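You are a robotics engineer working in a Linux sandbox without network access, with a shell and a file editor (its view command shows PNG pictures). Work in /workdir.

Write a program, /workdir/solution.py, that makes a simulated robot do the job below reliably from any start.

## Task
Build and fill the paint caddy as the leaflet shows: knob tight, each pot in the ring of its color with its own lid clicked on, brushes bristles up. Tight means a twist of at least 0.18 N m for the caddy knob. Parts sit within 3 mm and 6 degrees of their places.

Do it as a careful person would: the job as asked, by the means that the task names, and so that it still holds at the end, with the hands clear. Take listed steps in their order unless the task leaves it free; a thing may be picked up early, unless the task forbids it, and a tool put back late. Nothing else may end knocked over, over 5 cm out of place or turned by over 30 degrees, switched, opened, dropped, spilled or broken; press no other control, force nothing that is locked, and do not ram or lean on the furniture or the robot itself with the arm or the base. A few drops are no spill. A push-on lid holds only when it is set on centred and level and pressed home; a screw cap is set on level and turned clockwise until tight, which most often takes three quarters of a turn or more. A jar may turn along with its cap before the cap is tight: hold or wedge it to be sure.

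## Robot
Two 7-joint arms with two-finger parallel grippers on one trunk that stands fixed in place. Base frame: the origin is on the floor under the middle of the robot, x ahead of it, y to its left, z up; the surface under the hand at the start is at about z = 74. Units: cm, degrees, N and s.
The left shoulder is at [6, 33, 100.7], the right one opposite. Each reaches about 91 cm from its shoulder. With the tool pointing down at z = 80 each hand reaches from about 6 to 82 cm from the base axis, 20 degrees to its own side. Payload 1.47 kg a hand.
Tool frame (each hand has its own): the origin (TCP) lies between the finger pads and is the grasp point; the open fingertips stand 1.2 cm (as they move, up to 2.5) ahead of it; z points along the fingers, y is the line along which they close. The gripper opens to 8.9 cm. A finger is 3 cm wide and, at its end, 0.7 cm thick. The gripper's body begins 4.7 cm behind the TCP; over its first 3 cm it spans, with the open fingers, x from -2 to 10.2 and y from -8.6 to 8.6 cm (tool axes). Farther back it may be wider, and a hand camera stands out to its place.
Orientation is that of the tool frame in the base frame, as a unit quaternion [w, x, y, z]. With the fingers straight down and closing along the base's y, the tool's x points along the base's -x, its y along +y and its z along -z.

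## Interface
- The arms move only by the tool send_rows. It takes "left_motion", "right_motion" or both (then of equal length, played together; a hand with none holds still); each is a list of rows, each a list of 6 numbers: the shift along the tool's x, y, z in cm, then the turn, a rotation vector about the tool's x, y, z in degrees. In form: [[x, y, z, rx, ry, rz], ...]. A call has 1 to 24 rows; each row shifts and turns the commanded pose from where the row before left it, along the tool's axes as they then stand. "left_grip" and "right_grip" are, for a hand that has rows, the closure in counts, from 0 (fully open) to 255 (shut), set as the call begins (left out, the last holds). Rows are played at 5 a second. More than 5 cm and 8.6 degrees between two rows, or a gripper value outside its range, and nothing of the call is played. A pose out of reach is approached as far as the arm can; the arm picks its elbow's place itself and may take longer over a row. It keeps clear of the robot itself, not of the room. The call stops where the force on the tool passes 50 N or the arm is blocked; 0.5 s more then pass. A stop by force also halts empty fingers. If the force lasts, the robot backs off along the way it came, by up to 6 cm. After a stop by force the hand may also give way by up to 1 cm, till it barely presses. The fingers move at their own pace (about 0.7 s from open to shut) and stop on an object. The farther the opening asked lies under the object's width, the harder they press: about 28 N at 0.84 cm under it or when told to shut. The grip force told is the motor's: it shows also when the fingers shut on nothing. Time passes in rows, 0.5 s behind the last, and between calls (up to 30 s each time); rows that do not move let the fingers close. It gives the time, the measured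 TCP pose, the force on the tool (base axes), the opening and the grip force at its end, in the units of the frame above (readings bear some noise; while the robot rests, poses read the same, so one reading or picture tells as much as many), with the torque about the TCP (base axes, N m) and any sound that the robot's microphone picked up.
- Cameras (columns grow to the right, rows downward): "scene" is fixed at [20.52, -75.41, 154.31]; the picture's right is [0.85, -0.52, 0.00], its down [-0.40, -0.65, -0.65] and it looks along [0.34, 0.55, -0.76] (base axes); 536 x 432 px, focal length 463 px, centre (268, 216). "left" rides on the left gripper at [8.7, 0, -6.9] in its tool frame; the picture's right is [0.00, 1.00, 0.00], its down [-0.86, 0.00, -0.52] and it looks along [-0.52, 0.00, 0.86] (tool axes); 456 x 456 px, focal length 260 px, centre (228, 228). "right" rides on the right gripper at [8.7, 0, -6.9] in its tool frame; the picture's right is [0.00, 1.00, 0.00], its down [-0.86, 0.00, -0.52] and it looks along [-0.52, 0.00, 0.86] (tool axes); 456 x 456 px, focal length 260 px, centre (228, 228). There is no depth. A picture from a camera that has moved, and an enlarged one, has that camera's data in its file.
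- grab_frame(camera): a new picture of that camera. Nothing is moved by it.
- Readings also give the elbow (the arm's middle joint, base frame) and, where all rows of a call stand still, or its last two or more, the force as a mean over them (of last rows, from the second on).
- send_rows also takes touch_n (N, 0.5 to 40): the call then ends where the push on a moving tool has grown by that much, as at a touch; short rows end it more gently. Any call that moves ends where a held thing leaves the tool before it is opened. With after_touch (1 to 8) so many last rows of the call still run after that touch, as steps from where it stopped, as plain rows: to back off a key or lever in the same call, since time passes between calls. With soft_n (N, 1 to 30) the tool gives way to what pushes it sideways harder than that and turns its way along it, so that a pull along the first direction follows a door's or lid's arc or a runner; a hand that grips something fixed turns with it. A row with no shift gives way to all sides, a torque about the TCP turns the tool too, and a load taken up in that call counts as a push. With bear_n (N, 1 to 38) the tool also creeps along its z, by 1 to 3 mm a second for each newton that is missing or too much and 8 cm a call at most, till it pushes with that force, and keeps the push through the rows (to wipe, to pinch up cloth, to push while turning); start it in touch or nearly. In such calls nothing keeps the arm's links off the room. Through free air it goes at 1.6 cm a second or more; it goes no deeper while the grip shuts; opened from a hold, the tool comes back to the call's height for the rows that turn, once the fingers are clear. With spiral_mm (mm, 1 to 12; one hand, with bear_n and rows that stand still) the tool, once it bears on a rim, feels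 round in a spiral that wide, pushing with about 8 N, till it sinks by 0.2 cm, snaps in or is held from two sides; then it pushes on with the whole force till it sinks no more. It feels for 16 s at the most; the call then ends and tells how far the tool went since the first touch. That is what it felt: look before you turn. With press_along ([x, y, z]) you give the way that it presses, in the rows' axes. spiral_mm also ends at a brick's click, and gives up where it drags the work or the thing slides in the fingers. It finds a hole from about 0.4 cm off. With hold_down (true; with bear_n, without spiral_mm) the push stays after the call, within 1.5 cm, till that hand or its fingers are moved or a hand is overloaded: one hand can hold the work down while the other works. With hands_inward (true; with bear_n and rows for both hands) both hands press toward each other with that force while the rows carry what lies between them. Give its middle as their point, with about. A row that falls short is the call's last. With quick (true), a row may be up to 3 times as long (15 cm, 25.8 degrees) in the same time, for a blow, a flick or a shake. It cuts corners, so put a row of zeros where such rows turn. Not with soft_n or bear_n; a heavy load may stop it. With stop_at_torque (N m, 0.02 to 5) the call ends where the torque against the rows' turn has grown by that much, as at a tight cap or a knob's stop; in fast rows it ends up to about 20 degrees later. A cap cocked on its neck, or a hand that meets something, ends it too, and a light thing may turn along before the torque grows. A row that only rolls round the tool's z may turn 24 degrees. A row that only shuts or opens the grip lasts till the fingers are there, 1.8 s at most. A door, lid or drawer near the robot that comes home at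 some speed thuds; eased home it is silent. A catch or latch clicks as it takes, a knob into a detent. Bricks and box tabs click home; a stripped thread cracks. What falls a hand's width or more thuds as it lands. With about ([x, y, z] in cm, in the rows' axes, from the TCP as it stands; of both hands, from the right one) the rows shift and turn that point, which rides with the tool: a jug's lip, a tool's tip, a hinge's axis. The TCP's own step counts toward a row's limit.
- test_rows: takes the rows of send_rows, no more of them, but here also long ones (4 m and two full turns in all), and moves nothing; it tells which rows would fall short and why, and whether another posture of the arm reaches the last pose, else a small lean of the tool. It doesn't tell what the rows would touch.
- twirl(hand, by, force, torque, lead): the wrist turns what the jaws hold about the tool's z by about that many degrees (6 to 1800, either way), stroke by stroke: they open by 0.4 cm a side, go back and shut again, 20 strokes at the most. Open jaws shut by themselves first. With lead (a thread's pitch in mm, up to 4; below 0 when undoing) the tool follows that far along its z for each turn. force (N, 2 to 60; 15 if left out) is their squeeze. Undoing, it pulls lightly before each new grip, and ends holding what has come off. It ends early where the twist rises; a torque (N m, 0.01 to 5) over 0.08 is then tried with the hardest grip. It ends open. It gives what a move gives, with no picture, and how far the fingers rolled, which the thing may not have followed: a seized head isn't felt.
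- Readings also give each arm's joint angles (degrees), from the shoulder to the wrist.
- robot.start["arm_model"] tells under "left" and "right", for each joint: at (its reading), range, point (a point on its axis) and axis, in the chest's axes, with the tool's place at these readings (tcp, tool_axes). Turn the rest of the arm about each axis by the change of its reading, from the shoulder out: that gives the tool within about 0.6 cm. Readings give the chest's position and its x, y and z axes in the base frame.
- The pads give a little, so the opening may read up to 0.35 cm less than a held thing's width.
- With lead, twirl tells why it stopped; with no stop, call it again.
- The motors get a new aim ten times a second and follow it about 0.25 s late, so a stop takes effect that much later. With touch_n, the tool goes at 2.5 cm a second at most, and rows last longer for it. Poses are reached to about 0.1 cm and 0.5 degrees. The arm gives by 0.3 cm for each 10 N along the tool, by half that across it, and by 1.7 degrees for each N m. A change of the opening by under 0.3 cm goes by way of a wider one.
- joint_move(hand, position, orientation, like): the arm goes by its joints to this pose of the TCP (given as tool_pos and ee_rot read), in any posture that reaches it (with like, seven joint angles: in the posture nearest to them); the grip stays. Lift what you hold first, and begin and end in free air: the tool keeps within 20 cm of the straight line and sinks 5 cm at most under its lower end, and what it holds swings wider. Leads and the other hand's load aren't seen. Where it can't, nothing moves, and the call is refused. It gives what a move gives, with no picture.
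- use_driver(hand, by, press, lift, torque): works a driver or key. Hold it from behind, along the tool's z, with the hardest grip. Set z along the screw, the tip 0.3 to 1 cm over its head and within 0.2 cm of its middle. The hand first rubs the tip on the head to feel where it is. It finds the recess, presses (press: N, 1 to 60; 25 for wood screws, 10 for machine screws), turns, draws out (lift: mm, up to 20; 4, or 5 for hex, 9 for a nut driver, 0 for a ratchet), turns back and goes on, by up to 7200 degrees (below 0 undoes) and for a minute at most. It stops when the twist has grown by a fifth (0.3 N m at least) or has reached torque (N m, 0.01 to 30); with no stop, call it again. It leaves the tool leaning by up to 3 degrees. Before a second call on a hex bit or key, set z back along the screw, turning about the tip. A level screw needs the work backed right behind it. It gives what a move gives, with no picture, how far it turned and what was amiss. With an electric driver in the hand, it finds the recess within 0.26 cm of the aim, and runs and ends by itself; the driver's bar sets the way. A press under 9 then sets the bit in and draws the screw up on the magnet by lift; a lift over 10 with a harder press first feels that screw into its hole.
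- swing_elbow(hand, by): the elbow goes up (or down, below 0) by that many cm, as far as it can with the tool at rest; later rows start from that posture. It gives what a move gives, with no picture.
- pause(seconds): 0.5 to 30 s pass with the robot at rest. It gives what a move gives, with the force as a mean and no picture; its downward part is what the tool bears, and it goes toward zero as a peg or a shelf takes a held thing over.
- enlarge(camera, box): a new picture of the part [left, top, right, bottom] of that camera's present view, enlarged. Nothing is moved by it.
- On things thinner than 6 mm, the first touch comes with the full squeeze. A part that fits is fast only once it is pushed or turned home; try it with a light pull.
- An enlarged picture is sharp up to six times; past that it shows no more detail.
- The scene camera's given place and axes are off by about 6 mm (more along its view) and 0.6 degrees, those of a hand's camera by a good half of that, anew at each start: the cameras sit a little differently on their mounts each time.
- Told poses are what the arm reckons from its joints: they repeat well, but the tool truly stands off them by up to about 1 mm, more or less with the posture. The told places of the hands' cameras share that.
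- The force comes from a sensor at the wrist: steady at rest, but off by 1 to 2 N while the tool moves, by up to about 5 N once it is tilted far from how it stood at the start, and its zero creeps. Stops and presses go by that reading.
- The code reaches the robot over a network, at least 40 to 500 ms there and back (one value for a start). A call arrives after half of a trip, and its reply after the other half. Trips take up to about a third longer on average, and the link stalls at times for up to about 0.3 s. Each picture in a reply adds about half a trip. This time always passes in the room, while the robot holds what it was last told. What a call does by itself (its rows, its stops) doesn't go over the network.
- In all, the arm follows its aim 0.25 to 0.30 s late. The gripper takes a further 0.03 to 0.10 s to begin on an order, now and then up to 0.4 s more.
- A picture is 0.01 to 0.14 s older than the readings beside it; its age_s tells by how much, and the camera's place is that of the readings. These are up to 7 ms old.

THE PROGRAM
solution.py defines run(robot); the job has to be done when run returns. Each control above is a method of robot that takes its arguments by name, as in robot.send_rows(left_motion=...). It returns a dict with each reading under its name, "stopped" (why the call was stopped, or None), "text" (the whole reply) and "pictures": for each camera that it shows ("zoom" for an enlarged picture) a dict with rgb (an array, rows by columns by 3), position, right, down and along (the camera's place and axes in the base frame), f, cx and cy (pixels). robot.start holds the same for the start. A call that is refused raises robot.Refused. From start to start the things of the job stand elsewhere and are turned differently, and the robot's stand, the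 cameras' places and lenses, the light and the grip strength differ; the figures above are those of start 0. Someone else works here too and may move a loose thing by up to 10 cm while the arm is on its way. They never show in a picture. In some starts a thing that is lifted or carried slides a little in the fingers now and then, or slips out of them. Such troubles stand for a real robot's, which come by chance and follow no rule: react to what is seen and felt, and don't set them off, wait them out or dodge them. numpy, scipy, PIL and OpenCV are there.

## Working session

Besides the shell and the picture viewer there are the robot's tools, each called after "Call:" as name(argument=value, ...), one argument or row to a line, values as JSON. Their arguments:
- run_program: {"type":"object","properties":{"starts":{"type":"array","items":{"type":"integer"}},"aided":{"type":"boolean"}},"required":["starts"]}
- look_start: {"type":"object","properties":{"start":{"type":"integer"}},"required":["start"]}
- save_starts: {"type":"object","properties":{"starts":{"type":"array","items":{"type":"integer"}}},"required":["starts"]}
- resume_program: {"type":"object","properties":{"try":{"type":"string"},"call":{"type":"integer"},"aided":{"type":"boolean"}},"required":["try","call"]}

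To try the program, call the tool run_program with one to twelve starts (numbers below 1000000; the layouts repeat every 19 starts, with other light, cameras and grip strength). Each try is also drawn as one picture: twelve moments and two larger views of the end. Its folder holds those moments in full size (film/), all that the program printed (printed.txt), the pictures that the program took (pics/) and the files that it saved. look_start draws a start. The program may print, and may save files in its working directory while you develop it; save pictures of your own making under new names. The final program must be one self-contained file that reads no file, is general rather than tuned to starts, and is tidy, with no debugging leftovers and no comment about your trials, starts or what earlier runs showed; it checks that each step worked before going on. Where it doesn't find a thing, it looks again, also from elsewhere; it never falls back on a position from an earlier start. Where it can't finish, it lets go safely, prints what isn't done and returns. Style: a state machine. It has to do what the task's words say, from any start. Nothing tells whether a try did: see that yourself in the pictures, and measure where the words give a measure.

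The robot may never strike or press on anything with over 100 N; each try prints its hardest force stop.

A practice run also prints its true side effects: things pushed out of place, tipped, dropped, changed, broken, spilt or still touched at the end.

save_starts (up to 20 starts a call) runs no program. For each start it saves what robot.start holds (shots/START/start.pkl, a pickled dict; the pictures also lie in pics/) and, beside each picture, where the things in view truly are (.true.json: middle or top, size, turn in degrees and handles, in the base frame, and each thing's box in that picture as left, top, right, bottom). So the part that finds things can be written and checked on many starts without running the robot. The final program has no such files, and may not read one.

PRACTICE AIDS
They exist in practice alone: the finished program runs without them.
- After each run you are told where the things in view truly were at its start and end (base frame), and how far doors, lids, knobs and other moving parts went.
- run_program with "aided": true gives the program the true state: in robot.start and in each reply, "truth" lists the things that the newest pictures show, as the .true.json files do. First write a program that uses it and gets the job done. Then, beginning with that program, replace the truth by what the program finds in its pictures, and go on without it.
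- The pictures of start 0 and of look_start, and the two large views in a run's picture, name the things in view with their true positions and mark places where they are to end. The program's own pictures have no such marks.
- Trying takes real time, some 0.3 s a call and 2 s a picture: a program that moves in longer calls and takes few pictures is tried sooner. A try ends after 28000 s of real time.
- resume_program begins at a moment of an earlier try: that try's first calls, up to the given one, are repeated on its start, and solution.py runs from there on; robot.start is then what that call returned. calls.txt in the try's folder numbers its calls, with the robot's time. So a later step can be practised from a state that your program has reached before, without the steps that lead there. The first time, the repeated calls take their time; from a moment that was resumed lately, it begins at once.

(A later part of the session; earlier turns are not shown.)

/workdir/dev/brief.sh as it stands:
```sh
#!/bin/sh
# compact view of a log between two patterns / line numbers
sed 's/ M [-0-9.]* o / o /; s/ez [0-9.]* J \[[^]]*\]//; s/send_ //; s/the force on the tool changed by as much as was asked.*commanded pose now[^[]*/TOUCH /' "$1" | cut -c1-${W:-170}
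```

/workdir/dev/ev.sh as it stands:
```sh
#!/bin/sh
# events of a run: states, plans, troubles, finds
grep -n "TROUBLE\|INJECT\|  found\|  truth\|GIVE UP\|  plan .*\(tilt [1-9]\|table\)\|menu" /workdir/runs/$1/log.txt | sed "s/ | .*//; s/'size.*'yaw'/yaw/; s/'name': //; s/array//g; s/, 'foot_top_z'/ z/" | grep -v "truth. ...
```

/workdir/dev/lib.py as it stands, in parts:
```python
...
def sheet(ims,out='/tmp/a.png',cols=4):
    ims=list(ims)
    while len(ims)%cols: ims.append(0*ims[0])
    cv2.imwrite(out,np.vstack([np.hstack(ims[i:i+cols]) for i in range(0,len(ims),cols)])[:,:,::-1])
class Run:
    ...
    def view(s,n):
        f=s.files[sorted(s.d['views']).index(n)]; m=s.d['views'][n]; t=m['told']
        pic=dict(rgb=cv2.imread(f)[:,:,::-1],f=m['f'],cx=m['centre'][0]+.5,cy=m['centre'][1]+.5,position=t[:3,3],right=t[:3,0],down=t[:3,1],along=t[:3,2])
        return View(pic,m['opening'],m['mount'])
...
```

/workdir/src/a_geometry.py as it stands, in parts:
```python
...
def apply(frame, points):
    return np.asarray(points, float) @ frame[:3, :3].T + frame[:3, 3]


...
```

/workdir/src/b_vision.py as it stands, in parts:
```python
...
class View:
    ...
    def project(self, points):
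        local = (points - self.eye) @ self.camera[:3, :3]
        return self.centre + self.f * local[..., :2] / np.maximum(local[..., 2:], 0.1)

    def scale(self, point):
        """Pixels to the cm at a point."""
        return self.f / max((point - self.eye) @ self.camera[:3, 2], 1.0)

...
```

```bash
cd /workdir && W=165 dev/ev.sh 018_start25 | grep -v "truth {'brush [hb]" | awk '!/lid/ || c++<26' | head -75; echo; W=165 dev/ev.sh 018_start25 | grep -c "found"
```

```text
1:   0.0 menu [('holder', 80), ('grip', 50), ('pot', 80), ('lid', None), ('lid', 85), ('lid', 0), ('brush', None), ('brush', 0), ('brush', 0)] (39.96, -23.3, 104.72)
93: 167.4   INJECT tilt 80 at [50.34 -0.56 95.43]
98: 174.4 TROUBLE injected drop
114: 196.1   found black brush holder ('middle', ([47.5 ,  0.35, 75.71]), 'axis', ([0.03, 0.01, 1.  ]), 'fallen', np.True_, 'carrier', False) cpu 15.8
117: 196.1   plan black brush holder right cost 2.5 lean 0 at [47.47  0.34 74.81] tilt 2 yaw -44 -> 98 base cpu 0.1
128: 222.4 TROUBLE the fingers did not close on the black brush holder
148: 252.2   found black brush holder ('middle', ([47.57,  0.38, 75.77]), 'axis', ([ 0.07, -0.05,  1.  ]), 'fallen', np.True_, 'carrier', False) cpu 17.1
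151: 252.2   plan black brush holder right cost 2.7 lean 0 at [47.5   0.42 74.87] tilt 5 yaw 137 -> 98 base cpu 0.1
165: 288.9 TROUBLE the fingers did not close on the black brush holder
182: 310.3   found black brush holder ('middle', ([47.15,  0.17, 75.93]), 'axis', ([0., 0., 1.]), 'fallen', np.True_, 'carrier', False) cpu 14.4
198: 340.0 TROUBLE the fingers did not close on the black brush holder
217: 366.1   found black brush holder ('middle', ([47.15,  0.13, 75.91]), 'axis', ([-0.  , -0.01,  1.  ]), 'fallen', np.True_, 'carrier', False) cpu 15.8
220: 366.1   plan black brush holder left cost 4.0 lean 10 at [47.15  0.14 75.01] tilt 1 yaw -134 -> -82 base cpu 0.2
236: 407.6 TROUBLE the fingers did not close on the black brush holder
250: 426.6   found black brush holder ('middle', ([47.25,  0.2 , 74.9 ]), 'axis', ([0., 0., 1.]), 'fallen', np.False_, 'carrier', False) cpu 14.3
270: 471.9   found black brush holder ('middle', ([47.27,  0.11, 74.9 ]), 'axis', ([0., 0., 1.]), 'fallen', np.False_, 'carrier', False) cpu 0.6
288: 498.4   found black brush holder ('middle', ([47.28,  0.11, 74.9 ]), 'axis', ([0., 0., 1.]), 'fallen', np.False_, 'carrier', False) cpu 0.6
305: 523.5   found black brush holder ('middle', ([47.23,  0.19, 74.9 ]), 'axis', ([0., 0., 1.]), 'fallen', np.False_, 'carrier', False) cpu 0.6
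329: 571.1   found black brush holder ('middle', ([47.29,  0.14, 74.9 ]), 'axis', ([0., 0., 1.]), 'fallen', np.False_, 'carrier', False) cpu 0.6
347: 597.8   found black brush holder ('middle', ([47.24,  0.14, 74.9 ]), 'axis', ([0., 0., 1.]), 'fallen', np.False_, 'carrier', False) cpu 0.6
365: 624.5   found black brush holder ('middle', ([47.2 ,  0.17, 74.9 ]), 'axis', ([0., 0., 1.]), 'fallen', np.False_, 'carrier', False) cpu 0.6
382: 649.3   found black brush holder ('middle', ([47.23,  0.11, 74.9 ]), 'axis', ([0., 0., 1.]), 'fallen', np.False_, 'carrier', False) cpu 0.6
408: 704.0   found black brush holder ('middle', ([47.1 ,  0.11, 74.9 ]), 'axis', ([0., 0., 1.]), 'fallen', np.False_, 'carrier', False) cpu 1.2
424: 725.1   found black brush holder ('middle', ([47.27,  0.16, 74.9 ]), 'axis', ([0., 0., 1.]), 'fallen', np.False_, 'carrier', False) cpu 0.6
442: 751.1   found black brush holder ('middle', ([47.24,  0.14, 74.9 ]), 'axis', ([0., 0., 1.]), 'fallen', np.False_, 'carrier', False) cpu 0.6
462: 786.4   found black brush holder ('middle', ([47.23,  0.18, 74.9 ]), 'axis', ([0., 0., 1.]), 'fallen', np.False_, 'carrier', False) cpu 0.6
479: 811.5   found black brush holder ('middle', ([47.24,  0.15, 74.9 ]), 'axis', ([0., 0., 1.]), 'fallen', np.False_, 'carrier', False) cpu 0.7
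500: 848.1   found black brush holder ('middle', ([47.27,  0.15, 74.9 ]), 'axis', ([0., 0., 1.]), 'fallen', np.False_, 'carrier', False) cpu 0.6
517: 872.9   found black brush holder ('middle', ([47.28,  0.17, 74.9 ]), 'axis', ([0., 0., 1.]), 'fallen', np.False_, 'carrier', False) cpu 0.6
538: 909.4   found black brush holder ('middle', ([47.23,  0.09, 74.9 ]), 'axis', ([0., 0., 1.]), 'fallen', np.False_, 'carrier', False) cpu 0.6
556: 935.5   found black brush holder ('middle', ([47.24,  0.13, 74.9 ]), 'axis', ([0., 0., 1.]), 'fallen', np.False_, 'carrier', False) cpu 0.6
576: 971.1   found black brush holder ('middle', ([47.22,  0.17, 74.9 ]), 'axis', ([0., 0., 1.]), 'fallen', np.False_, 'carrier', False) cpu 0.6
593: 996.7   found black brush holder ('middle', ([47.26,  0.17, 74.9 ]), 'axis', ([0., 0., 1.]), 'fallen', np.False_, 'carrier', False) cpu 0.6
610:1022.6   found black brush holder ('middle', ([47.23,  0.13, 74.9 ]), 'axis', ([0., 0., 1.]), 'fallen', np.False_, 'carrier', False) cpu 0.7
631:1058.7   found black brush holder ('middle', ([47.26,  0.09, 74.9 ]), 'axis', ([0., 0., 1.]), 'fallen', np.False_, 'carrier', False) cpu 0.5
655:1107.1   found black brush holder ('middle', ([47.34,  0.16, 74.9 ]), 'axis', ([0., 0., 1.]), 'fallen', np.False_, 'carrier', False) cpu 0.6
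672:1132.2   found black brush holder ('middle', ([47.25,  0.1 , 74.9 ]), 'axis', ([0., 0., 1.]), 'fallen', np.False_, 'carrier', False) cpu 0.5
691:1159.6   found black brush holder ('middle', ([47.22,  0.08, 74.9 ]), 'axis', ([0., 0., 1.]), 'fallen', np.False_, 'carrier', False) cpu 0.5
708:1185.0   found black brush holder ('middle', ([47.25,  0.12, 74.9 ]), 'axis', ([0., 0., 1.]), 'fallen', np.False_, 'carrier', False) cpu 0.5
725:1210.2   found black brush holder ('middle', ([47.25,  0.15, 74.9 ]), 'axis', ([0., 0., 1.]), 'fallen', np.False_, 'carrier', False) cpu 0.5
747:1247.4   found black brush holder ('middle', ([47.23,  0.13, 74.9 ]), 'axis', ([0., 0., 1.]), 'fallen', np.False_, 'carrier', False) cpu 0.5
771:1295.7   found black brush holder ('middle', ([47.27,  0.15, 74.9 ]), 'axis', ([0., 0., 1.]), 'fallen', np.False_, 'carrier', False) cpu 0.5
788:1320.8   found black brush holder ('middle', ([47.28,  0.16, 74.9 ]), 'axis', ([0., 0., 1.]), 'fallen', np.False_, 'carrier', False) cpu 0.5
805:1346.0   found black brush holder ('middle', ([47.22,  0.16, 74.9 ]), 'axis', ([0., 0., 1.]), 'fallen', np.False_, 'carrier', False) cpu 0.5
822:1371.4   found black brush holder ('middle', ([47.28,  0.11, 74.9 ]), 'axis', ([0., 0., 1.]), 'fallen', np.False_, 'carrier', False) cpu 0.6
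839:1396.8   found black brush holder ('middle', ([47.23,  0.13, 74.9 ]), 'axis', ([0., 0., 1.]), 'fallen', np.False_, 'carrier', False) cpu 0.6
859:1432.5   found black brush holder ('middle', ([47.29,  0.17, 74.9 ]), 'axis', ([0., 0., 1.]), 'fallen', np.False_, 'carrier', False) cpu 0.6
878:1459.9   found black brush holder ('middle', ([47.27,  0.13, 74.9 ]), 'axis', ([0., 0., 1.]), 'fallen', np.False_, 'carrier', False) cpu 0.6
895:1484.9   found black brush holder ('middle', ([47.3 ,  0.16, 74.9 ]), 'axis', ([0., 0., 1.]), 'fallen', np.False_, 'carrier', False) cpu 0.6
912:1510.4   found black brush holder ('middle', ([47.28,  0.16, 74.9 ]), 'axis', ([0., 0., 1.]), 'fallen', np.False_, 'carrier', False) cpu 0.6
935:1546.3   found black brush holder ('middle', ([47.09,  0.11, 74.9 ]), 'axis', ([0., 0., 1.]), 'fallen', np.False_, 'carrier', False) cpu 1.2
951:1567.0   found black brush holder ('middle', ([47.25,  0.15, 74.9 ]), 'axis', ([0., 0., 1.]), 'fallen', np.False_, 'carrier', False) cpu 0.7
975:1614.9   found black brush holder ('middle', ([47.26,  0.11, 74.9 ]), 'axis', ([0., 0., 1.]), 'fallen', np.False_, 'carrier', False) cpu 0.6
992:1640.1   found black brush holder ('middle', ([47.25,  0.16, 74.9 ]), 'axis', ([0., 0., 1.]), 'fallen', np.False_, 'carrier', False) cpu 0.6
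1009:1665.3   found black brush holder ('middle', ([47.23,  0.16, 74.9 ]), 'axis', ([0., 0., 1.]), 'fallen', np.False_, 'carrier', False) cpu 0.6
1026:1690.4   found black brush holder ('middle', ([47.25,  0.11, 74.9 ]), 'axis', ([0., 0., 1.]), 'fallen', np.False_, 'carrier', False) cpu 0.6
1050:1737.8   found black brush holder ('middle', ([47.22,  0.1 , 74.9 ]), 'axis', ([0., 0., 1.]), 'fallen', np.False_, 'carrier', False) cpu 0.6
1071:1772.0   found black brush holder ('middle', ([47.05,  0.13, 74.9 ]), 'axis', ([0., 0., 1.]), 'fallen', np.False_, 'carrier', False) cpu 1.2
1087:1793.3   found black brush holder ('middle', ([47.26,  0.12, 74.9 ]), 'axis', ([0., 0., 1.]), 'fallen', np.False_, 'carrier', False) cpu 0.7
1104:1818.0   found black brush holder ('middle', ([47.22,  0.13, 74.9 ]), 'axis', ([0., 0., 1.]), 'fallen', np.False_, 'carrier', False) cpu 0.7
1124:1853.5   found black brush holder ('middle', ([47.22,  0.19, 74.9 ]), 'axis', ([0., 0., 1.]), 'fallen', np.False_, 'carrier', False) cpu 0.6
1141:1878.8   found black brush holder ('middle', ([47.26,  0.08, 74.9 ]), 'axis', ([0., 0., 1.]), 'fallen', np.False_, 'carrier', False) cpu 0.6
1160:1905.5   found black brush holder ('middle', ([47.28,  0.08, 74.9 ]), 'axis', ([0., 0., 1.]), 'fallen', np.False_, 'carrier', False) cpu 0.6
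1184:1953.6   found black brush holder ('middle', ([47.26,  0.09, 74.9 ]), 'axis', ([0., 0., 1.]), 'fallen', np.False_, 'carrier', False) cpu 0.7
1202:1980.0   found black brush holder ('middle', ([47.25,  0.14, 74.9 ]), 'axis', ([0., 0., 1.]), 'fallen', np.False_, 'carrier', False) cpu 0.6
1223:2013.8   found black brush holder ('middle', ([47.12,  0.11, 74.9 ]), 'axis', ([0., 0., 1.]), 'fallen', np.False_, 'carrier', False) cpu 1.2
1239:2034.7   found black brush holder ('middle', ([47.27,  0.12, 74.9 ]), 'axis', ([0., 0., 1.]), 'fallen', np.False_, 'carrier', False) cpu 0.7
1256:2059.5   found black brush holder ('middle', ([47.27,  0.13, 74.9 ]), 'axis', ([0., 0., 1.]), 'fallen', np.False_, 'carrier', False) cpu 0.6
1277:2096.2   found black brush holder ('middle', ([47.21,  0.12, 74.9 ]), 'axis', ([0., 0., 1.]), 'fallen', np.False_, 'carrier', False) cpu 0.6
1295:2122.5   found black brush holder ('middle', ([47.24,  0.14, 74.9 ]), 'axis', ([0., 0., 1.]), 'fallen', np.False_, 'carrier', False) cpu 0.6
1317:2160.3   found black brush holder ('middle', ([47.25,  0.09, 74.9 ]), 'axis', ([0., 0., 1.]), 'fallen', np.False_, 'carrier', False) cpu 0.7
1335:2186.1   found black brush holder ('middle', ([47.28,  0.16, 74.9 ]), 'axis', ([0., 0., 1.]), 'fallen', np.False_, 'carrier', False) cpu 0.6
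1352:2211.6   found black brush holder ('middle', ([47.28,  0.17, 74.9 ]), 'axis', ([0., 0., 1.]), 'fallen', np.False_, 'carrier', False) cpu 0.6
1369:2236.7   found black brush holder ('middle', ([47.25,  0.14, 74.9 ]), 'axis', ([0., 0., 1.]), 'fallen', np.False_, 'carrier', False) cpu 0.6
1390:2274.8   found black brush holder ('middle', ([47.24,  0.11, 74.9 ]), 'axis', ([0., 0., 1.]), 'fallen', np.False_, 'carrier', False) cpu 0.6

199
```

```bash
cd /workdir && W=165 dev/ev.sh 018_start41 | head -40;  echo; W=165 dev/ev.sh 018_start41 | grep -c "found"; W=165 dev/ev.sh 018_start45 | grep -v "truth {'brush [hb]" | head -50
```

```text
1:   0.0 menu [('knob', 70), ('holder', 80), ('pot', 80), ('lid', None), ('lid', 85), ('lid', 0), ('brush', None), ('brush', 0), ('brush', 0)] (45.39, -37.03, 106.18
98: 198.7   INJECT tilt 80 at [ 72.15   4.83 109.66]
103: 206.6 TROUBLE injected drop
105: 206.6   truth {'brush holder', 'centre': [92.1, 3.7, 74.9], yaw: 136.0, 'tilt': 0 z: [74.0, 75.8]}
151: 401.0   found black brush holder ('middle', ([53.92, -3.38, 76.49]), 'axis', ([-0.58,  0.53, -0.62]), 'fallen', True, 'carrier', False) cpu 90.5
152: 401.0   truth {'brush holder', 'centre': [92.1, 3.7, 74.9], yaw: 136.0, 'tilt': 0 z: [74.0, 75.8]}
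154: 401.0   plan purple pot left cost 4.5 lean 0 at [53.95  3.59 74.  ] tilt 0 yaw -68 -> -38 table cpu 4.2
182: 454.2   plan purple pot left cost 4.4 lean 0 at [43.  3. 74.] tilt 0 yaw -38 -> -38 table cpu 5.2
206: 480.8   plan purple pot left cost 4.4 lean 0 at [43.  3. 74.] tilt 0 yaw -38 -> -38 table cpu 5.1
230: 507.5   plan purple pot left cost 4.4 lean 0 at [43.  3. 74.] tilt 0 yaw -38 -> -38 table cpu 4.6
254: 533.5   plan purple pot left cost 4.4 lean 0 at [43.  3. 74.] tilt 0 yaw -38 -> -38 table cpu 5.1
278: 560.6   plan purple pot left cost 4.4 lean 0 at [43.  3. 74.] tilt 0 yaw -38 -> -38 table cpu 6.3
302: 587.9   plan purple pot left cost 4.4 lean 0 at [43.  3. 74.] tilt 0 yaw -38 -> -38 table cpu 5.4
326: 615.0   plan purple pot left cost 4.4 lean 0 at [43.  3. 74.] tilt 0 yaw -38 -> -38 table cpu 4.8
350: 641.0   plan purple pot left cost 4.4 lean 0 at [43.  3. 74.] tilt 0 yaw -38 -> -38 table cpu 5.2
366: 661.2 TROUBLE the purple pot is not seen in the hand
368: 661.2   truth {'purple paint pot', 'centre': [42.8, 2.8, 75.9], yaw: 39.0, 'tilt': 0 z: [74.0, 77.8]}
384: 689.6   found purple pot ('middle', ([42.98,  2.98, 75.9 ]), 'axis', ([0., 0., 1.]), 'fallen', np.False_, 'carrier', False) cpu 5.1
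385: 689.6   truth {'purple paint pot', 'centre': [42.8, 2.8, 75.9], yaw: 39.0, 'tilt': 0 z: [74.0, 77.8]}
387: 689.6   plan purple pot right cost 4.9 lean 0 at [42.98  2.98 74.  ] tilt 0 yaw 82 -> 82 table cpu 5.1
416: 737.2   plan purple pot right cost 4.9 lean 0 at [43.  3. 74.] tilt 0 yaw 82 -> 82 table cpu 5.4
440: 764.2   plan purple pot right cost 4.9 lean 0 at [43.  3. 74.] tilt 0 yaw 82 -> 82 table cpu 5.7
464: 790.6   plan purple pot right cost 4.9 lean 0 at [43.  3. 74.] tilt 0 yaw 82 -> 82 table cpu 5.5
488: 817.4   plan purple pot right cost 4.9 lean 0 at [43.  3. 74.] tilt 0 yaw 82 -> 82 table cpu 5.4
512: 844.4   plan purple pot right cost 4.9 lean 0 at [43.  3. 74.] tilt 0 yaw 82 -> 82 table cpu 5.4
536: 870.5   plan purple pot right cost 4.9 lean 0 at [43.  3. 74.] tilt 0 yaw 82 -> 82 table cpu 5.5
560: 897.3   plan purple pot right cost 4.9 lean 0 at [43.  3. 74.] tilt 0 yaw 82 -> 82 table cpu 5.7
584: 924.4   plan purple pot right cost 4.9 lean 0 at [43.  3. 74.] tilt 0 yaw 82 -> 82 table cpu 4.9
608: 950.1   plan purple pot right cost 4.9 lean 0 at [43.  3. 74.] tilt 0 yaw 82 -> 82 table cpu 4.7
632: 976.0   plan purple pot right cost 4.9 lean 0 at [43.  3. 74.] tilt 0 yaw 82 -> 82 table cpu 4.5
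656:1001.2   plan purple pot right cost 4.9 lean 0 at [43.  3. 74.] tilt 0 yaw 82 -> 82 table cpu 4.5
680:1027.1   plan purple pot right cost 4.9 lean 0 at [43.  3. 74.] tilt 0 yaw 82 -> 82 table cpu 4.6
704:1052.9   plan purple pot right cost 4.9 lean 0 at [43.  3. 74.] tilt 0 yaw 82 -> 82 table cpu 4.5
728:1078.5   plan purple pot right cost 4.9 lean 0 at [43.  3. 74.] tilt 0 yaw 82 -> 82 table cpu 4.6
752:1104.8   plan purple pot right cost 4.9 lean 0 at [43.  3. 74.] tilt 0 yaw 82 -> 82 table cpu 4.4
776:1130.4   plan purple pot right cost 4.9 lean 0 at [43.  3. 74.] tilt 0 yaw 82 -> 82 table cpu 4.5
800:1156.1   plan purple pot right cost 4.9 lean 0 at [43.  3. 74.] tilt 0 yaw 82 -> 82 table cpu 4.5
824:1181.9   plan purple pot right cost 4.9 lean 0 at [43.  3. 74.] tilt 0 yaw 82 -> 82 table cpu 5.6
849:1210.4   plan purple pot right cost 4.9 lean 0 at [43.  3. 74.] tilt 0 yaw 82 -> 82 table cpu 5.5
874:1237.7   plan purple pot right cost 4.9 lean 0 at [43.  3. 74.] tilt 0 yaw 82 -> 82 table cpu 5.1

2
1:   0.0 menu [('spacer', 0), ('knob', 70), ('pot', 80), ('lid', None), ('lid', 85), ('lid', 0), ('brush', None), ('brush', 0), ('brush', 0)] (37.56, -11.23, 108.15)
62: 140.2   INJECT moving at [50.11 23.97 97.84]
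65: 143.4 TROUBLE injected drop
67: 143.4   truth {'spacer tube', 'centre': [50.2, 27.7, 75.1], yaw: 1.0, 'tilt': 90 z: [73.7, 76.5]}
79: 165.4   found grey spacer ('middle', ([50.16, 27.76, 75.21]), 'axis', ([-0.01,  1.  ,  0.02]), 'fallen', True, 'carrier', False) cpu 8.2
80: 165.4   truth {'spacer tube', 'centre': [50.2, 27.7, 75.1], yaw: 1.0, 'tilt': 90 z: [73.7, 76.5]}
82: 165.4   plan grey spacer left cost 4.1 lean 60 at [50.15 30.36 75.26] tilt 91 yaw 90 -> 3 base cpu 1.2
197: 309.2   INJECT tilt 70 at [63.02 18.46 93.92]
202: 316.8 TROUBLE injected drop
216: 339.9   found gold knob ('middle', ([47.18, 17.93, 75.2 ]), 'axis', ([0., 0., 1.]), 'fallen', np.False_, 'carrier', False) cpu 3.7
268: 549.0   INJECT tilt -80 at [44.1  17.56 94.1 ]
273: 556.5 TROUBLE injected drop
275: 556.5   truth {'green paint pot', 'centre': [61.1, 18.9, 75.8], yaw: 96.0, 'tilt': 90 z: [73.6, 78.0]}
290: 581.5   found green pot ('middle', ([61.05, 18.96, 75.8 ]), 'axis', ([-1.  , -0.09, -0.  ]), 'fallen', True, 'carrier', False) cpu 4.6
291: 581.5   truth {'green paint pot', 'centre': [61.1, 18.9, 75.8], yaw: 96.0, 'tilt': 90 z: [73.6, 78.0]}
293: 581.5   plan green pot left cost 8.4 lean -40 at [62.94 19.13 75.8 ] tilt 90 yaw -175 -> 38 table cpu 3.5
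565: 889.1   INJECT tilt 85 at [ 60.57 -10.06  93.76]
570: 896.6 TROUBLE injected drop
572: 896.6   truth {'yellow pot lid', 'centre': [58.7, -10.6, 74.6], yaw: 16.0, 'tilt': 180 z: [74.0, 75.1]}
584: 917.8   found yellow lid ('middle', ([ 58.8 , -10.78,  74.56]), 'axis', ([-0.02,  0.01, -1.  ]), 'fallen', True, 'carrier', False) cpu 5.3
586: 917.8   plan yellow lid right cost 16.2 lean -125 at [ 58.81 -10.79  75.09] tilt 179 yaw -137 -> 106 table cpu 44.5
614: 982.6   plan yellow lid right cost 3.4 lean 50 at [36.63  0.37 76.05] tilt 90 yaw -93 -> 115 base cpu 0.9
630:1018.5   found yellow lid ('middle', ([38.35, -2.02, 74.55]), 'axis', ([ 0.01, -0.  , -1.  ]), 'fallen', True, 'carrier', False) cpu 2.4
631:1018.5   truth {'yellow pot lid', 'centre': [38.2, -1.9, 74.6], yaw: 100.0, 'tilt': 180 z: [74.0, 75.1]}
633:1018.5   plan yellow lid right cost 7.1 lean -130 at [38.34 -2.02 75.08] tilt 179 yaw 153 -> -74 table cpu 13.9
662:1064.6   plan yellow lid right cost 3.5 lean 50 at [37.37 -0.37 76.05] tilt 90 yaw 87 -> 115 base cpu 0.7
715:1124.5   INJECT moving at [ 71.15 -10.16  86.88]
718:1127.7 TROUBLE injected drop
733:1152.1   found blue lid ('middle', ([70.86, -9.79, 74.58]), 'axis', ([-0.01, -0.03, -1.  ]), 'fallen', True, 'carrier', False) cpu 3.8
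735:1152.1   plan blue lid right cost 9.5 lean 145 at [70.86 -9.77 75.1 ] tilt 178 yaw 95 -> -45 table cpu 32.5
762:1211.8   plan blue lid left cost 3.1 lean 50 at [36.63  0.37 76.05] tilt 90 yaw -45 -> -80 base cpu 0.8
823:1279.4 TROUBLE the blue lid does not go into its place
825:1279.4   truth {'blue pot lid', 'centre': [64.2, 8.4, 82.6], yaw: -31.0, 'tilt': 179 z: [82.0, 83.2]}
895:1343.6 TROUBLE the blue lid does not go into its place
897:1343.6   truth {'blue pot lid', 'centre': [64.1, 8.3, 82.7], yaw: -91.0, 'tilt': 179 z: [82.1, 83.3]}
966:1406.8 TROUBLE the blue lid does not go into its place
968:1406.8   truth {'blue pot lid', 'centre': [63.9, 8.1, 82.5], yaw: 29.0, 'tilt': 179 z: [81.9, 83.1]}
1038:1473.3 TROUBLE the blue lid does not go into its place
1040:1473.3   truth {'blue pot lid', 'centre': [64.1, 8.1, 82.5], yaw: 110.0, 'tilt': 180 z: [81.9, 83.1]}
1110:1540.6 TROUBLE the blue lid does not go into its place
1112:1540.6   truth {'blue pot lid', 'centre': [64.2, 8.3, 82.6], yaw: -114.0, 'tilt': 180 z: [82.0, 83.1]}
1113:1540.6 GIVE UP blue lid ['the blue lid does not go into its place']
1271:1721.6   INJECT moving at [ 63.94 -15.14  98.26]
1274:1724.5 TROUBLE injected drop
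1292:1746.3   found teal brush ('middle', ([60.04, -8.05, 76.74]), 'axis', ([0.22, 0.94, 0.25]), 'fallen', True, 'carrier', False) cpu 8.7
1299:1746.3   plan teal brush right cost 13.2 lean -55 at [ 58.13 -16.11  74.62] tilt 76 yaw -75 -> 121 table cpu 1.9
1348:1812.0 TROUBLE the teal brush does not go into its place
1391:1850.1 TROUBLE the teal brush does not go into its place
1430:1893.4 TROUBLE the right hand did not get where it was sent (it fell short)
1452:1913.0   plan teal brush right cost 3.0 lean 50 at [43.05 -6.05 74.64] tilt 90 yaw 87 -> 115 base cpu 0.8
```

```bash
cd /workdir && cat > dev/f1.py <<'E'
exec(open('/workdir/dev/lib.py').read())
def crop(v,p,half=3.2,size=230):
    u=v.project(np.array(p,float)); r=half*v.scale(np.array(p,float))
    M=np.array([[size/2/r,0,size/2-u[0]*size/2/r],[0,size/2/r,size/2-u[1]*size/2/r]])
    return cv2.warpAffine(v.rgb,M,(size,size),flags=cv2.INTER_CUBIC)
if __name__=='__main__':
    ims=[]
    for name,k in eval(sys.argv[1]):
        r=Run(name); F=[f for f in r.d['fallen'] if f['shape']==sys.argv[2]]; f=F[k]
        for n in (f['ns']+[None])[:3]:
            ims.append(0*ims[0] if n is None else crop(r.view(n),apply(f['result'],Z*globals()[f['shape']].height/2),float(sys.argv[3])))
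        print(name,k,len(F),f['ns'],f['colour'],f['result'][:3,3],f['result'][:3,2])
    sheet(ims,cols=6)
E
python3 dev/f1.py "[('018_start18',0),('018_start18',1),('018_start18',2),('018_start18',4),('018_start45',0),('018_start45',2)]" LID 3.2
```

```text
018_start18 0 29 [490, 493, 496] yellow [ 71.55 -13.91  76.05] [ 0.47  0.88 -0.04]
018_start18 1 29 [795, 798, 802] blue [ 40.76 -28.12  75.62] [-0.14 -0.33 -0.93]
018_start18 2 29 [824, 827, 831] blue [ 38.7  -28.79  75.21] [-0.13 -0.06 -0.99]
018_start18 4 29 [879, 882, 886] blue [31.64  8.58 75.07] [-0.01  0.03 -1.  ]
018_start45 0 3 [429, 432, 435] yellow [ 58.81 -10.79  75.19] [-0.02  0.01 -1.  ]
018_start45 2 3 [535, 538, 542] blue [70.86 -9.77 75.09] [-0.01 -0.03 -1.  ]
```

View /tmp/a.png

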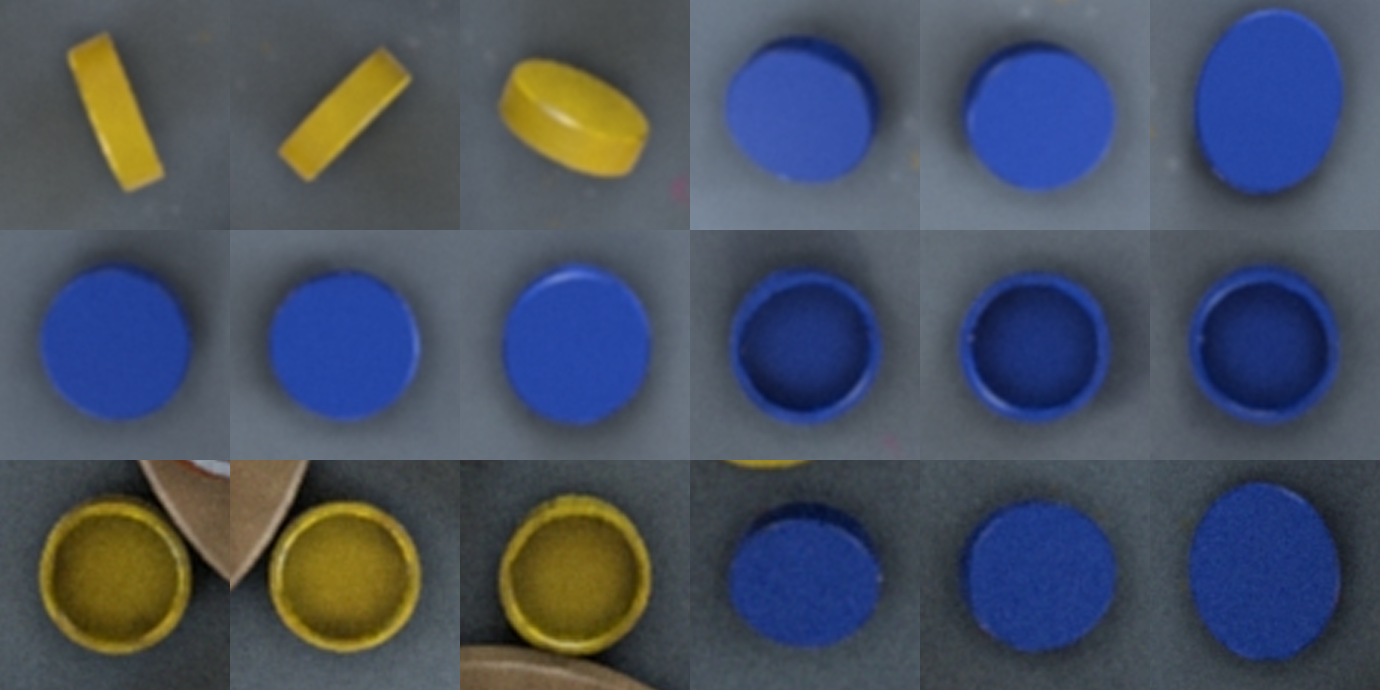

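```bash
cd /workdir && sed -n '252,272p' runs/018_start25/log.txt | cut -c1-150 | grep -v "#[0-9]* send"; grep -n "GIVE UP\|INJECT\|TROUBLE" runs/018_start25/log.txt | cut -c1-130 | tail -n +7 | head -40
```

```text
 426.6 CHOOSE black brush holder
 426.6   plan black brush holder right cost 4.5 lean 45 at [47.25  0.2  74.  ] tilt 0 yaw -44 -> 8 base cpu 0.2
 426.6 APPROACH black brush holder
 448.7    #209 swing l 0 {'by': 25} p [44.02, 45.93, 108.01] F [0.5, 0.2, -0.8] M 0.01 o 8.88 ez 130.0 J [19, -18, -32, 113, -9, 82, 8]  
 457.9    #212 swing r 0 {'by': 25} p [46.84, 0.6, 85.67] F [0.0, 1.3, -0.9] M -0.08 o 3.92 ez 124.8 J [55, 26, 1, 108, -49, 67, 129]  
 457.9       fit HOLDER pic#213 s0.57 v0.90 at [47.02  0.16 74.02] shift [-0.23 -0.05  0.02] turn [0.   0.   0.01] tilt 0.0
 457.9 GRASP black brush holder
 460.0       fit HOLDER pic#215 s0.44 v0.65 at [46.95  0.22 74.01] shift [-0.06  0.06  0.01] turn [0.   0.   0.16] tilt 0.0
 460.0 CHOOSE black brush holder
 460.0 SEARCH black brush holder
 471.9    #218 swing r 0 {'by': 25} p [47.02, 0.16, 97.36] F [-0.2, 0.1, 0.2] M 0.0 o 8.88 ez 128.42 J [14, 12, 27, 103, -5, 67, -106]  
 471.9   found black brush holder ('middle', array([47.27,  0.11, 74.9 ]), 'axis', array([0., 0., 1.]), 'fallen', np.False_, 'carrier', False) cpu 0.6
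 471.9   truth {'name': 'brush holder', 'centre': [47.1, 0.2, 74.9], 'size': [6.8, 6.8, 1.8], 'yaw': -44.0, 'tilt': 180, 'foot_top_z': [74.0, 75.8]}
 471.9 CHOOSE black brush holder
3530:5762.7 GIVE UP black brush holder []
3550:5785.9 TROUBLE the right hand did not get where it was sent (stopped in row 8 (right hand): the held thing left the tool; the
3852:6129.3   INJECT tilt -85 at [ 42.26 -19.01  99.84]
3857:6136.4 TROUBLE injected drop |  [0.7, -0.6, 1.6] | right_mean force: [0.81, -0.65, 1.63] | right_moment: [0.2, 0.05, -0.06] |
3940:6282.5 TROUBLE the right hand did not get where it was sent (stopped in row 24 (right hand): the held thing left the tool; th
4053:6438.6 TROUBLE the blue lid does not go into its place |  1.0, 0.4] | right_mean force: [-1.48, 0.75, 0.61] | right_moment: [
4089:6474.8 TROUBLE the right hand did not get where it was sent (it fell short) | 6 | right_joint angles: [36.9, 73.3, -38.9, 25.
4124:6504.7 TROUBLE the right hand did not get where it was sent (stopped in row 7 (right hand): the held thing left the tool; the
4228:6666.1   INJECT moving at [ 57.15 -25.28  91.68]
4231:6669.1 TROUBLE injected drop | ce: [-0.6, -0.5, 1.0] | right_mean force: [-0.56, -0.43, 0.94] | right_moment: [0.1, -0.08, 0.
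4338:6853.9 TROUBLE the right hand did not get where it was sent (it fell short) | .5, 72.8, 40.1, 22.7, 154.0, -92.8, -105.3] | r
4347:6859.5 TROUBLE the right hand did not get where it was sent (it fell short) | ngles: [9.3, 70.7, 38.4, 27.0, 154.9, -95.8, -1
4356:6868.0 TROUBLE the right hand did not get where it was sent (it fell short) | ngles: [21.4, 67.2, 49.5, 70.8, 128.4, -94.5, -
4474:6997.4 TROUBLE the right hand did not get where it was sent (stopped in row 19 (right hand): the held thing left the tool; th
4532:7111.5 TROUBLE no hand can get at the orange lid | : [-0.5, -1.2, 2.5] | right_mean force: [-0.49, -1.41, 2.19] | right_momen
4550:7166.8 TROUBLE no hand can get at the orange lid | e: [0.1, -0.1, 1.7] | right_mean force: [-0.08, -0.25, 1.5] | right_moment
4570:7224.1 TROUBLE no hand can get at the orange lid | [-0.1, -0.2, 1.4] | right_mean force: [-0.05, -0.21, 1.48] | right_moment:
4590:7281.9 TROUBLE no hand can get at the orange lid | 4, -0.663, 0.749, 0.0] | right_wrist_force: [0.1, -0.1, 1.6] | right_momen
4608:7337.4 TROUBLE no hand can get at the orange lid |  [-0.2, -0.4, 1.4] | right_mean force: [-0.1, -0.35, 1.27] | right_moment:
4611:7337.4 GIVE UP orange lid ['no hand can get at the orange lid']
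4660:7419.8   INJECT moving at [ 63.47 -27.7   98.26]
4663:7422.5 TROUBLE injected drop | e: [-0.4, -0.7, 1.5] | right_mean force: [-0.25, -0.61, 1.41] | right_moment: [0.14, -0.05, -0
4846:7938.5 GIVE UP teal brush ['no hand can get at the orange lid', 'the teal brush is not found']
4865:7966.6   INJECT moving at [ 63.18 -24.6   98.27]
4868:7969.3 TROUBLE injected drop | ce: [-0.1, -0.4, 1.6] | right_mean force: [-0.09, -0.59, 1.62] | right_moment: [0.08, 0.01, -0
4928:8050.8 TROUBLE no hand can get at the teal brush |  [-0.3, -0.2, 1.7] | right_mean force: [-0.38, -0.62, 1.93] | right_moment
4955:8084.6 TROUBLE no hand can get at the teal brush | e: [-0.4, -0.7, 1.4] | right_mean force: [-0.26, -0.47, 1.41] | right_mome
4983:8129.4 TROUBLE no hand can get at the teal brush | orce: [-0.1, -0.5, 1.9] | right_mean force: [-0.2, -0.57, 1.65] | right_mo
5010:8173.9 TROUBLE no hand can get at the teal brush | [-0.3, -0.4, 1.3] | right_mean force: [-0.18, -0.16, 1.37] | right_moment:
5036:8216.7 TROUBLE no hand can get at the teal brush | ce: [0.0, -0.3, 1.3] | right_mean force: [0.01, -0.25, 1.39] | right_momen
5043:8216.7 GIVE UP teal brush ['no hand can get at the orange lid', 'the teal brush is not found', 'no hand can get at the teal b
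```

```bash
cd /workdir && W=170 dev/brief.sh runs/018_start25/log.txt > /tmp/b25.txt; for r in 3545,3552 3932,3942 4118,4126 4468,4476; do sed -n ${r}p /tmp/b25.txt | sed "s/'size.*'yaw'/yaw/" | cut -c1-135; echo; done; W=150 dev/ev.sh 018_start25 | awk -F: '$1>3530' | grep "found\|truth" | grep -v "truth {'brush [hb]" | sed "s/'fallen.*//; s/'middle', //" | head -48
```

```text
5782.4    #2300 r 1 {'right_grip': 255} p [48.2, 13.08, 78.51] F [-0.2, 0.2, 3.4] o 3.6   
5782.4 LIFT green pot
5783.6    #2301 r 3  p [48.22, 13.09, 80.97] F [-0.8, -0.2, 0.7] o 3.6   
5783.6       hold: pic#2302 s 0.94 origin in tool [-0.47  0.01  4.5 ] change [-0.06  0.01  0.06] turn [-0.02  0.   -0.  ] True
5785.9    #2303 r 13  p [52.44, 7.93, 86.04] F [0.7, -1.5, 0.8] o 0.0  stopped in row 8 (right hand): the held thing left the tool; the
5785.9 TROUBLE the right hand did not get where it was sent (stopped in row 8 (right hand): the held thing left the tool; the commanded
5785.9   scene pic 2304
5785.9   truth {'name': 'green paint pot', 'centre': [52.3, 19.4, 75.8], yaw: -36.0, 'tilt': 90, 'foot_top_z': [73.5, 78.1]}

6272.4    #2576 r 3  p [35.83, -11.12, 79.08] F [-0.2, -1.7, 2.5] o 5.08   
6274.2    #2577 r 3 {'touch_n': 5} p [35.8, -11.03, 77.09] F [-0.3, -1.6, 2.3] o 5.08   
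6275.6    #2578 r 1 {'right_grip': 255} p [35.8, -11.05, 77.11] F [0.1, -1.5, 2.4] o 4.08   
6275.6 LIFT blue lid
6276.8    #2579 r 3  p [35.81, -11.01, 79.65] F [0.0, -1.8, 2.7] o 4.08   
6276.8       hold: pic#2580 s 0.80/0.79/0.80/0.70 origin in tool [ 0.7  -0.    2.08] change [ 0.04 -0.    0.04] turn [-0. -0.  0.] True
6276.8 CARRY blue lid
6282.5    #2581 r 24  p [35.96, 4.46, 84.66] F [-1.2, -0.8, 1.7] o 0.0  stopped in row 24 (right hand): the held thing left the tool; t
6282.5 TROUBLE the right hand did not get where it was sent (stopped in row 24 (right hand): the held thing left the tool; the commande
6282.5   scene pic 2582
6282.5 RECOVER blue lid

6499.9 LIFT blue lid
6501.0    #2712 r 3  p [33.87, -2.93, 79.18] F [-0.2, -0.4, 1.2] o 4.04   
6501.0       hold: pic#2713 s 0.79/0.80/0.80/0.80 origin in tool [-0.09  0.01  2.61] change [-0.09  0.01 -0.07] turn [ 0.13 -0.    0.  
6501.0 CARRY blue lid
6502.8    #2714 swing r 0 {'by': 25} p [33.8, -2.83, 79.17] F [-0.5, -0.5, 1.3] o 4.04   
6504.7    #2715 r 20  p [37.76, -3.24, 84.68] F [0.3, -0.7, 1.3] o 0.0  stopped in row 7 (right hand): the held thing left the tool; th
6504.7 TROUBLE the right hand did not get where it was sent (stopped in row 7 (right hand): the held thing left the tool; the commanded
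6504.7   scene pic 2716
6504.7 RECOVER blue lid

6990.4    #2962 r 1 {'right_grip': 255} p [75.49, -43.46, 76.7] F [-0.2, -0.2, 1.2] o 4.04   
6990.4 LIFT orange lid
6991.5    #2963 r 3  p [75.49, -43.49, 79.27] F [-0.2, -0.3, 1.0] o 4.04   
6991.5       hold: pic#2964 s 0.84/0.84/0.85/0.84 origin in tool [0.06 0.   2.7 ] change [0.06 0.   0.03] turn [ 0.07 -0.    0.  ] True
6991.5 CARRY orange lid
6997.4    #2965 r 24  p [68.43, -18.61, 91.72] F [-0.6, -0.4, 1.6] o 0.0  stopped in row 19 (right hand): the held thing left the tool;
6997.4 TROUBLE the right hand did not get where it was sent (stopped in row 19 (right hand): the held thing left the tool; the commande
6997.4   scene pic 2966
6997.4   truth {'name': 'orange pot lid', 'centre': [70.4, -18.4, 74.6], yaw: -172.0, 'tilt': 2, 'foot_top_z': [74.0, 75.3]}

3552:5785.9   truth {'green paint pot', 'centre': [52.3, 19.4, 75.8], yaw: -36.0, 'tilt': 90 z: [73.5, 78.1]}
3569:5821.6   found green pot (([52.56, 19.58, 76.06]), 'axis', ([0.6 , 0.79, 0.15]), 
3570:5821.6   truth {'green paint pot', 'centre': [52.3, 19.4, 75.8], yaw: -36.0, 'tilt': 90 z: [73.5, 78.1]}
3871:6158.2   found blue lid (([ 34.62, -12.07,  74.54]), 'axis', ([-0.01,  0.  , -1.  ]), 
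3923:6248.6   found blue lid (([ 35.24, -10.77,  74.56]), 'axis', ([ 0.02,  0.  , -1.  ]), 
3957:6318.2   found blue lid (([38.34, 11.65, 74.6 ]), 'axis', ([-0.01,  0.04, -1.  ]), 
4145:6548.4   found blue lid (([33.62, -3.1 , 74.57]), 'axis', ([-0.02, -0.  , -1.  ]), 
4245:6691.6   found yellow lid (([ 57.16, -25.32,  74.59]), 'axis', ([-0.03,  0.  , -1.  ]), 
4291:6782.6   found yellow lid (([ 32.18, -10.03,  74.56]), 'axis', ([ 0.  ,  0.02, -1.  ]), 
4358:6868.0   truth {'yellow pot lid', 'centre': [40.7, -7.8, 78.3], yaw: 39.0, 'tilt': 7 z: [77.4, 79.1]}
4476:6997.4   truth {'orange pot lid', 'centre': [70.4, -18.4, 74.6], yaw: -172.0, 'tilt': 2 z: [74.0, 75.3]}
4491:7022.5   found orange lid (([ 70.38, -18.47,  74.69]), 'axis', ([-0.04,  0.07, -1.  ]), 
4492:7022.5   truth {'orange pot lid', 'centre': [70.4, -18.4, 74.6], yaw: -172.0, 'tilt': 0 z: [74.0, 75.1]}
4534:7111.5   truth {'orange pot lid', 'centre': [70.4, -18.4, 74.6], yaw: -172.0, 'tilt': 0 z: [74.0, 75.1]}
4547:7166.8   found orange lid (([ 70.39, -18.48,  74.7 ]), 'axis', ([-0.06,  0.06, -1.  ]), 
4548:7166.8   truth {'orange pot lid', 'centre': [70.4, -18.4, 74.6], yaw: -172.0, 'tilt': 0 z: [74.0, 75.1]}
4552:7166.8   truth {'orange pot lid', 'centre': [70.4, -18.4, 74.6], yaw: -172.0, 'tilt': 0 z: [74.0, 75.1]}
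4567:7224.1   found orange lid (([ 70.39, -18.48,  74.67]), 'axis', ([-0.05,  0.06, -1.  ]), 
4568:7224.1   truth {'orange pot lid', 'centre': [70.4, -18.4, 74.6], yaw: -172.0, 'tilt': 0 z: [74.0, 75.1]}
4572:7224.1   truth {'orange pot lid', 'centre': [70.4, -18.4, 74.6], yaw: -172.0, 'tilt': 0 z: [74.0, 75.1]}
4587:7281.9   found orange lid (([ 70.39, -18.49,  74.66]), 'axis', ([-0.04,  0.06, -1.  ]), 
4588:7281.9   truth {'orange pot lid', 'centre': [70.4, -18.4, 74.6], yaw: -172.0, 'tilt': 0 z: [74.0, 75.1]}
4592:7281.9   truth {'orange pot lid', 'centre': [70.4, -18.4, 74.6], yaw: -172.0, 'tilt': 0 z: [74.0, 75.1]}
4605:7337.4   found orange lid (([ 70.41, -18.48,  74.58]), 'axis', ([ 0.  , -0.02, -1.  ]), 
4606:7337.4   truth {'orange pot lid', 'centre': [70.4, -18.4, 74.6], yaw: -172.0, 'tilt': 0 z: [74.0, 75.1]}
4610:7337.4   truth {'orange pot lid', 'centre': [70.4, -18.4, 74.6], yaw: -172.0, 'tilt': 0 z: [74.0, 75.1]}
4696:7505.6   found teal brush (([ 64.36, -28.38,  82.28]), 'axis', ([-0.13,  0.28, -0.95]), 
4723:7578.8   found teal brush (([ 64.12, -28.33,  82.29]), 'axis', ([-0.09,  0.29, -0.95]), 
4750:7654.4   found teal brush (([ 64.35, -28.43,  82.27]), 'axis', ([-0.13,  0.28, -0.95]), 
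4840:7938.5   found teal brush None cpu 46.5
4846:7938.5 GIVE UP teal brush ['no hand can get at the orange lid', 'the teal brush is not found']
4888:7993.7   found teal brush (([ 60.27, -16.88,  76.88]), 'axis', ([-0.6 ,  0.79,  0.14]), 
4948:8084.6   found teal brush (([ 60.23, -16.84,  76.96]), 'axis', ([-0.6 ,  0.79,  0.13]), 
4976:8129.4   found teal brush (([ 60.23, -16.85,  76.99]), 'axis', ([-0.6 ,  0.79,  0.12]), 
5003:8173.9   found teal brush (([ 60.24, -16.86,  77.04]), 'axis', ([-0.6 ,  0.8 ,  0.11]), 
5029:8216.7   found teal brush (([ 60.22, -16.84,  76.95]), 'axis', ([-0.6 ,  0.79,  0.12]), 
5043:8216.7 GIVE UP teal brush ['no hand can get at the orange lid', 'the teal brush is not found', 'no hand can get at the teal brush']
```

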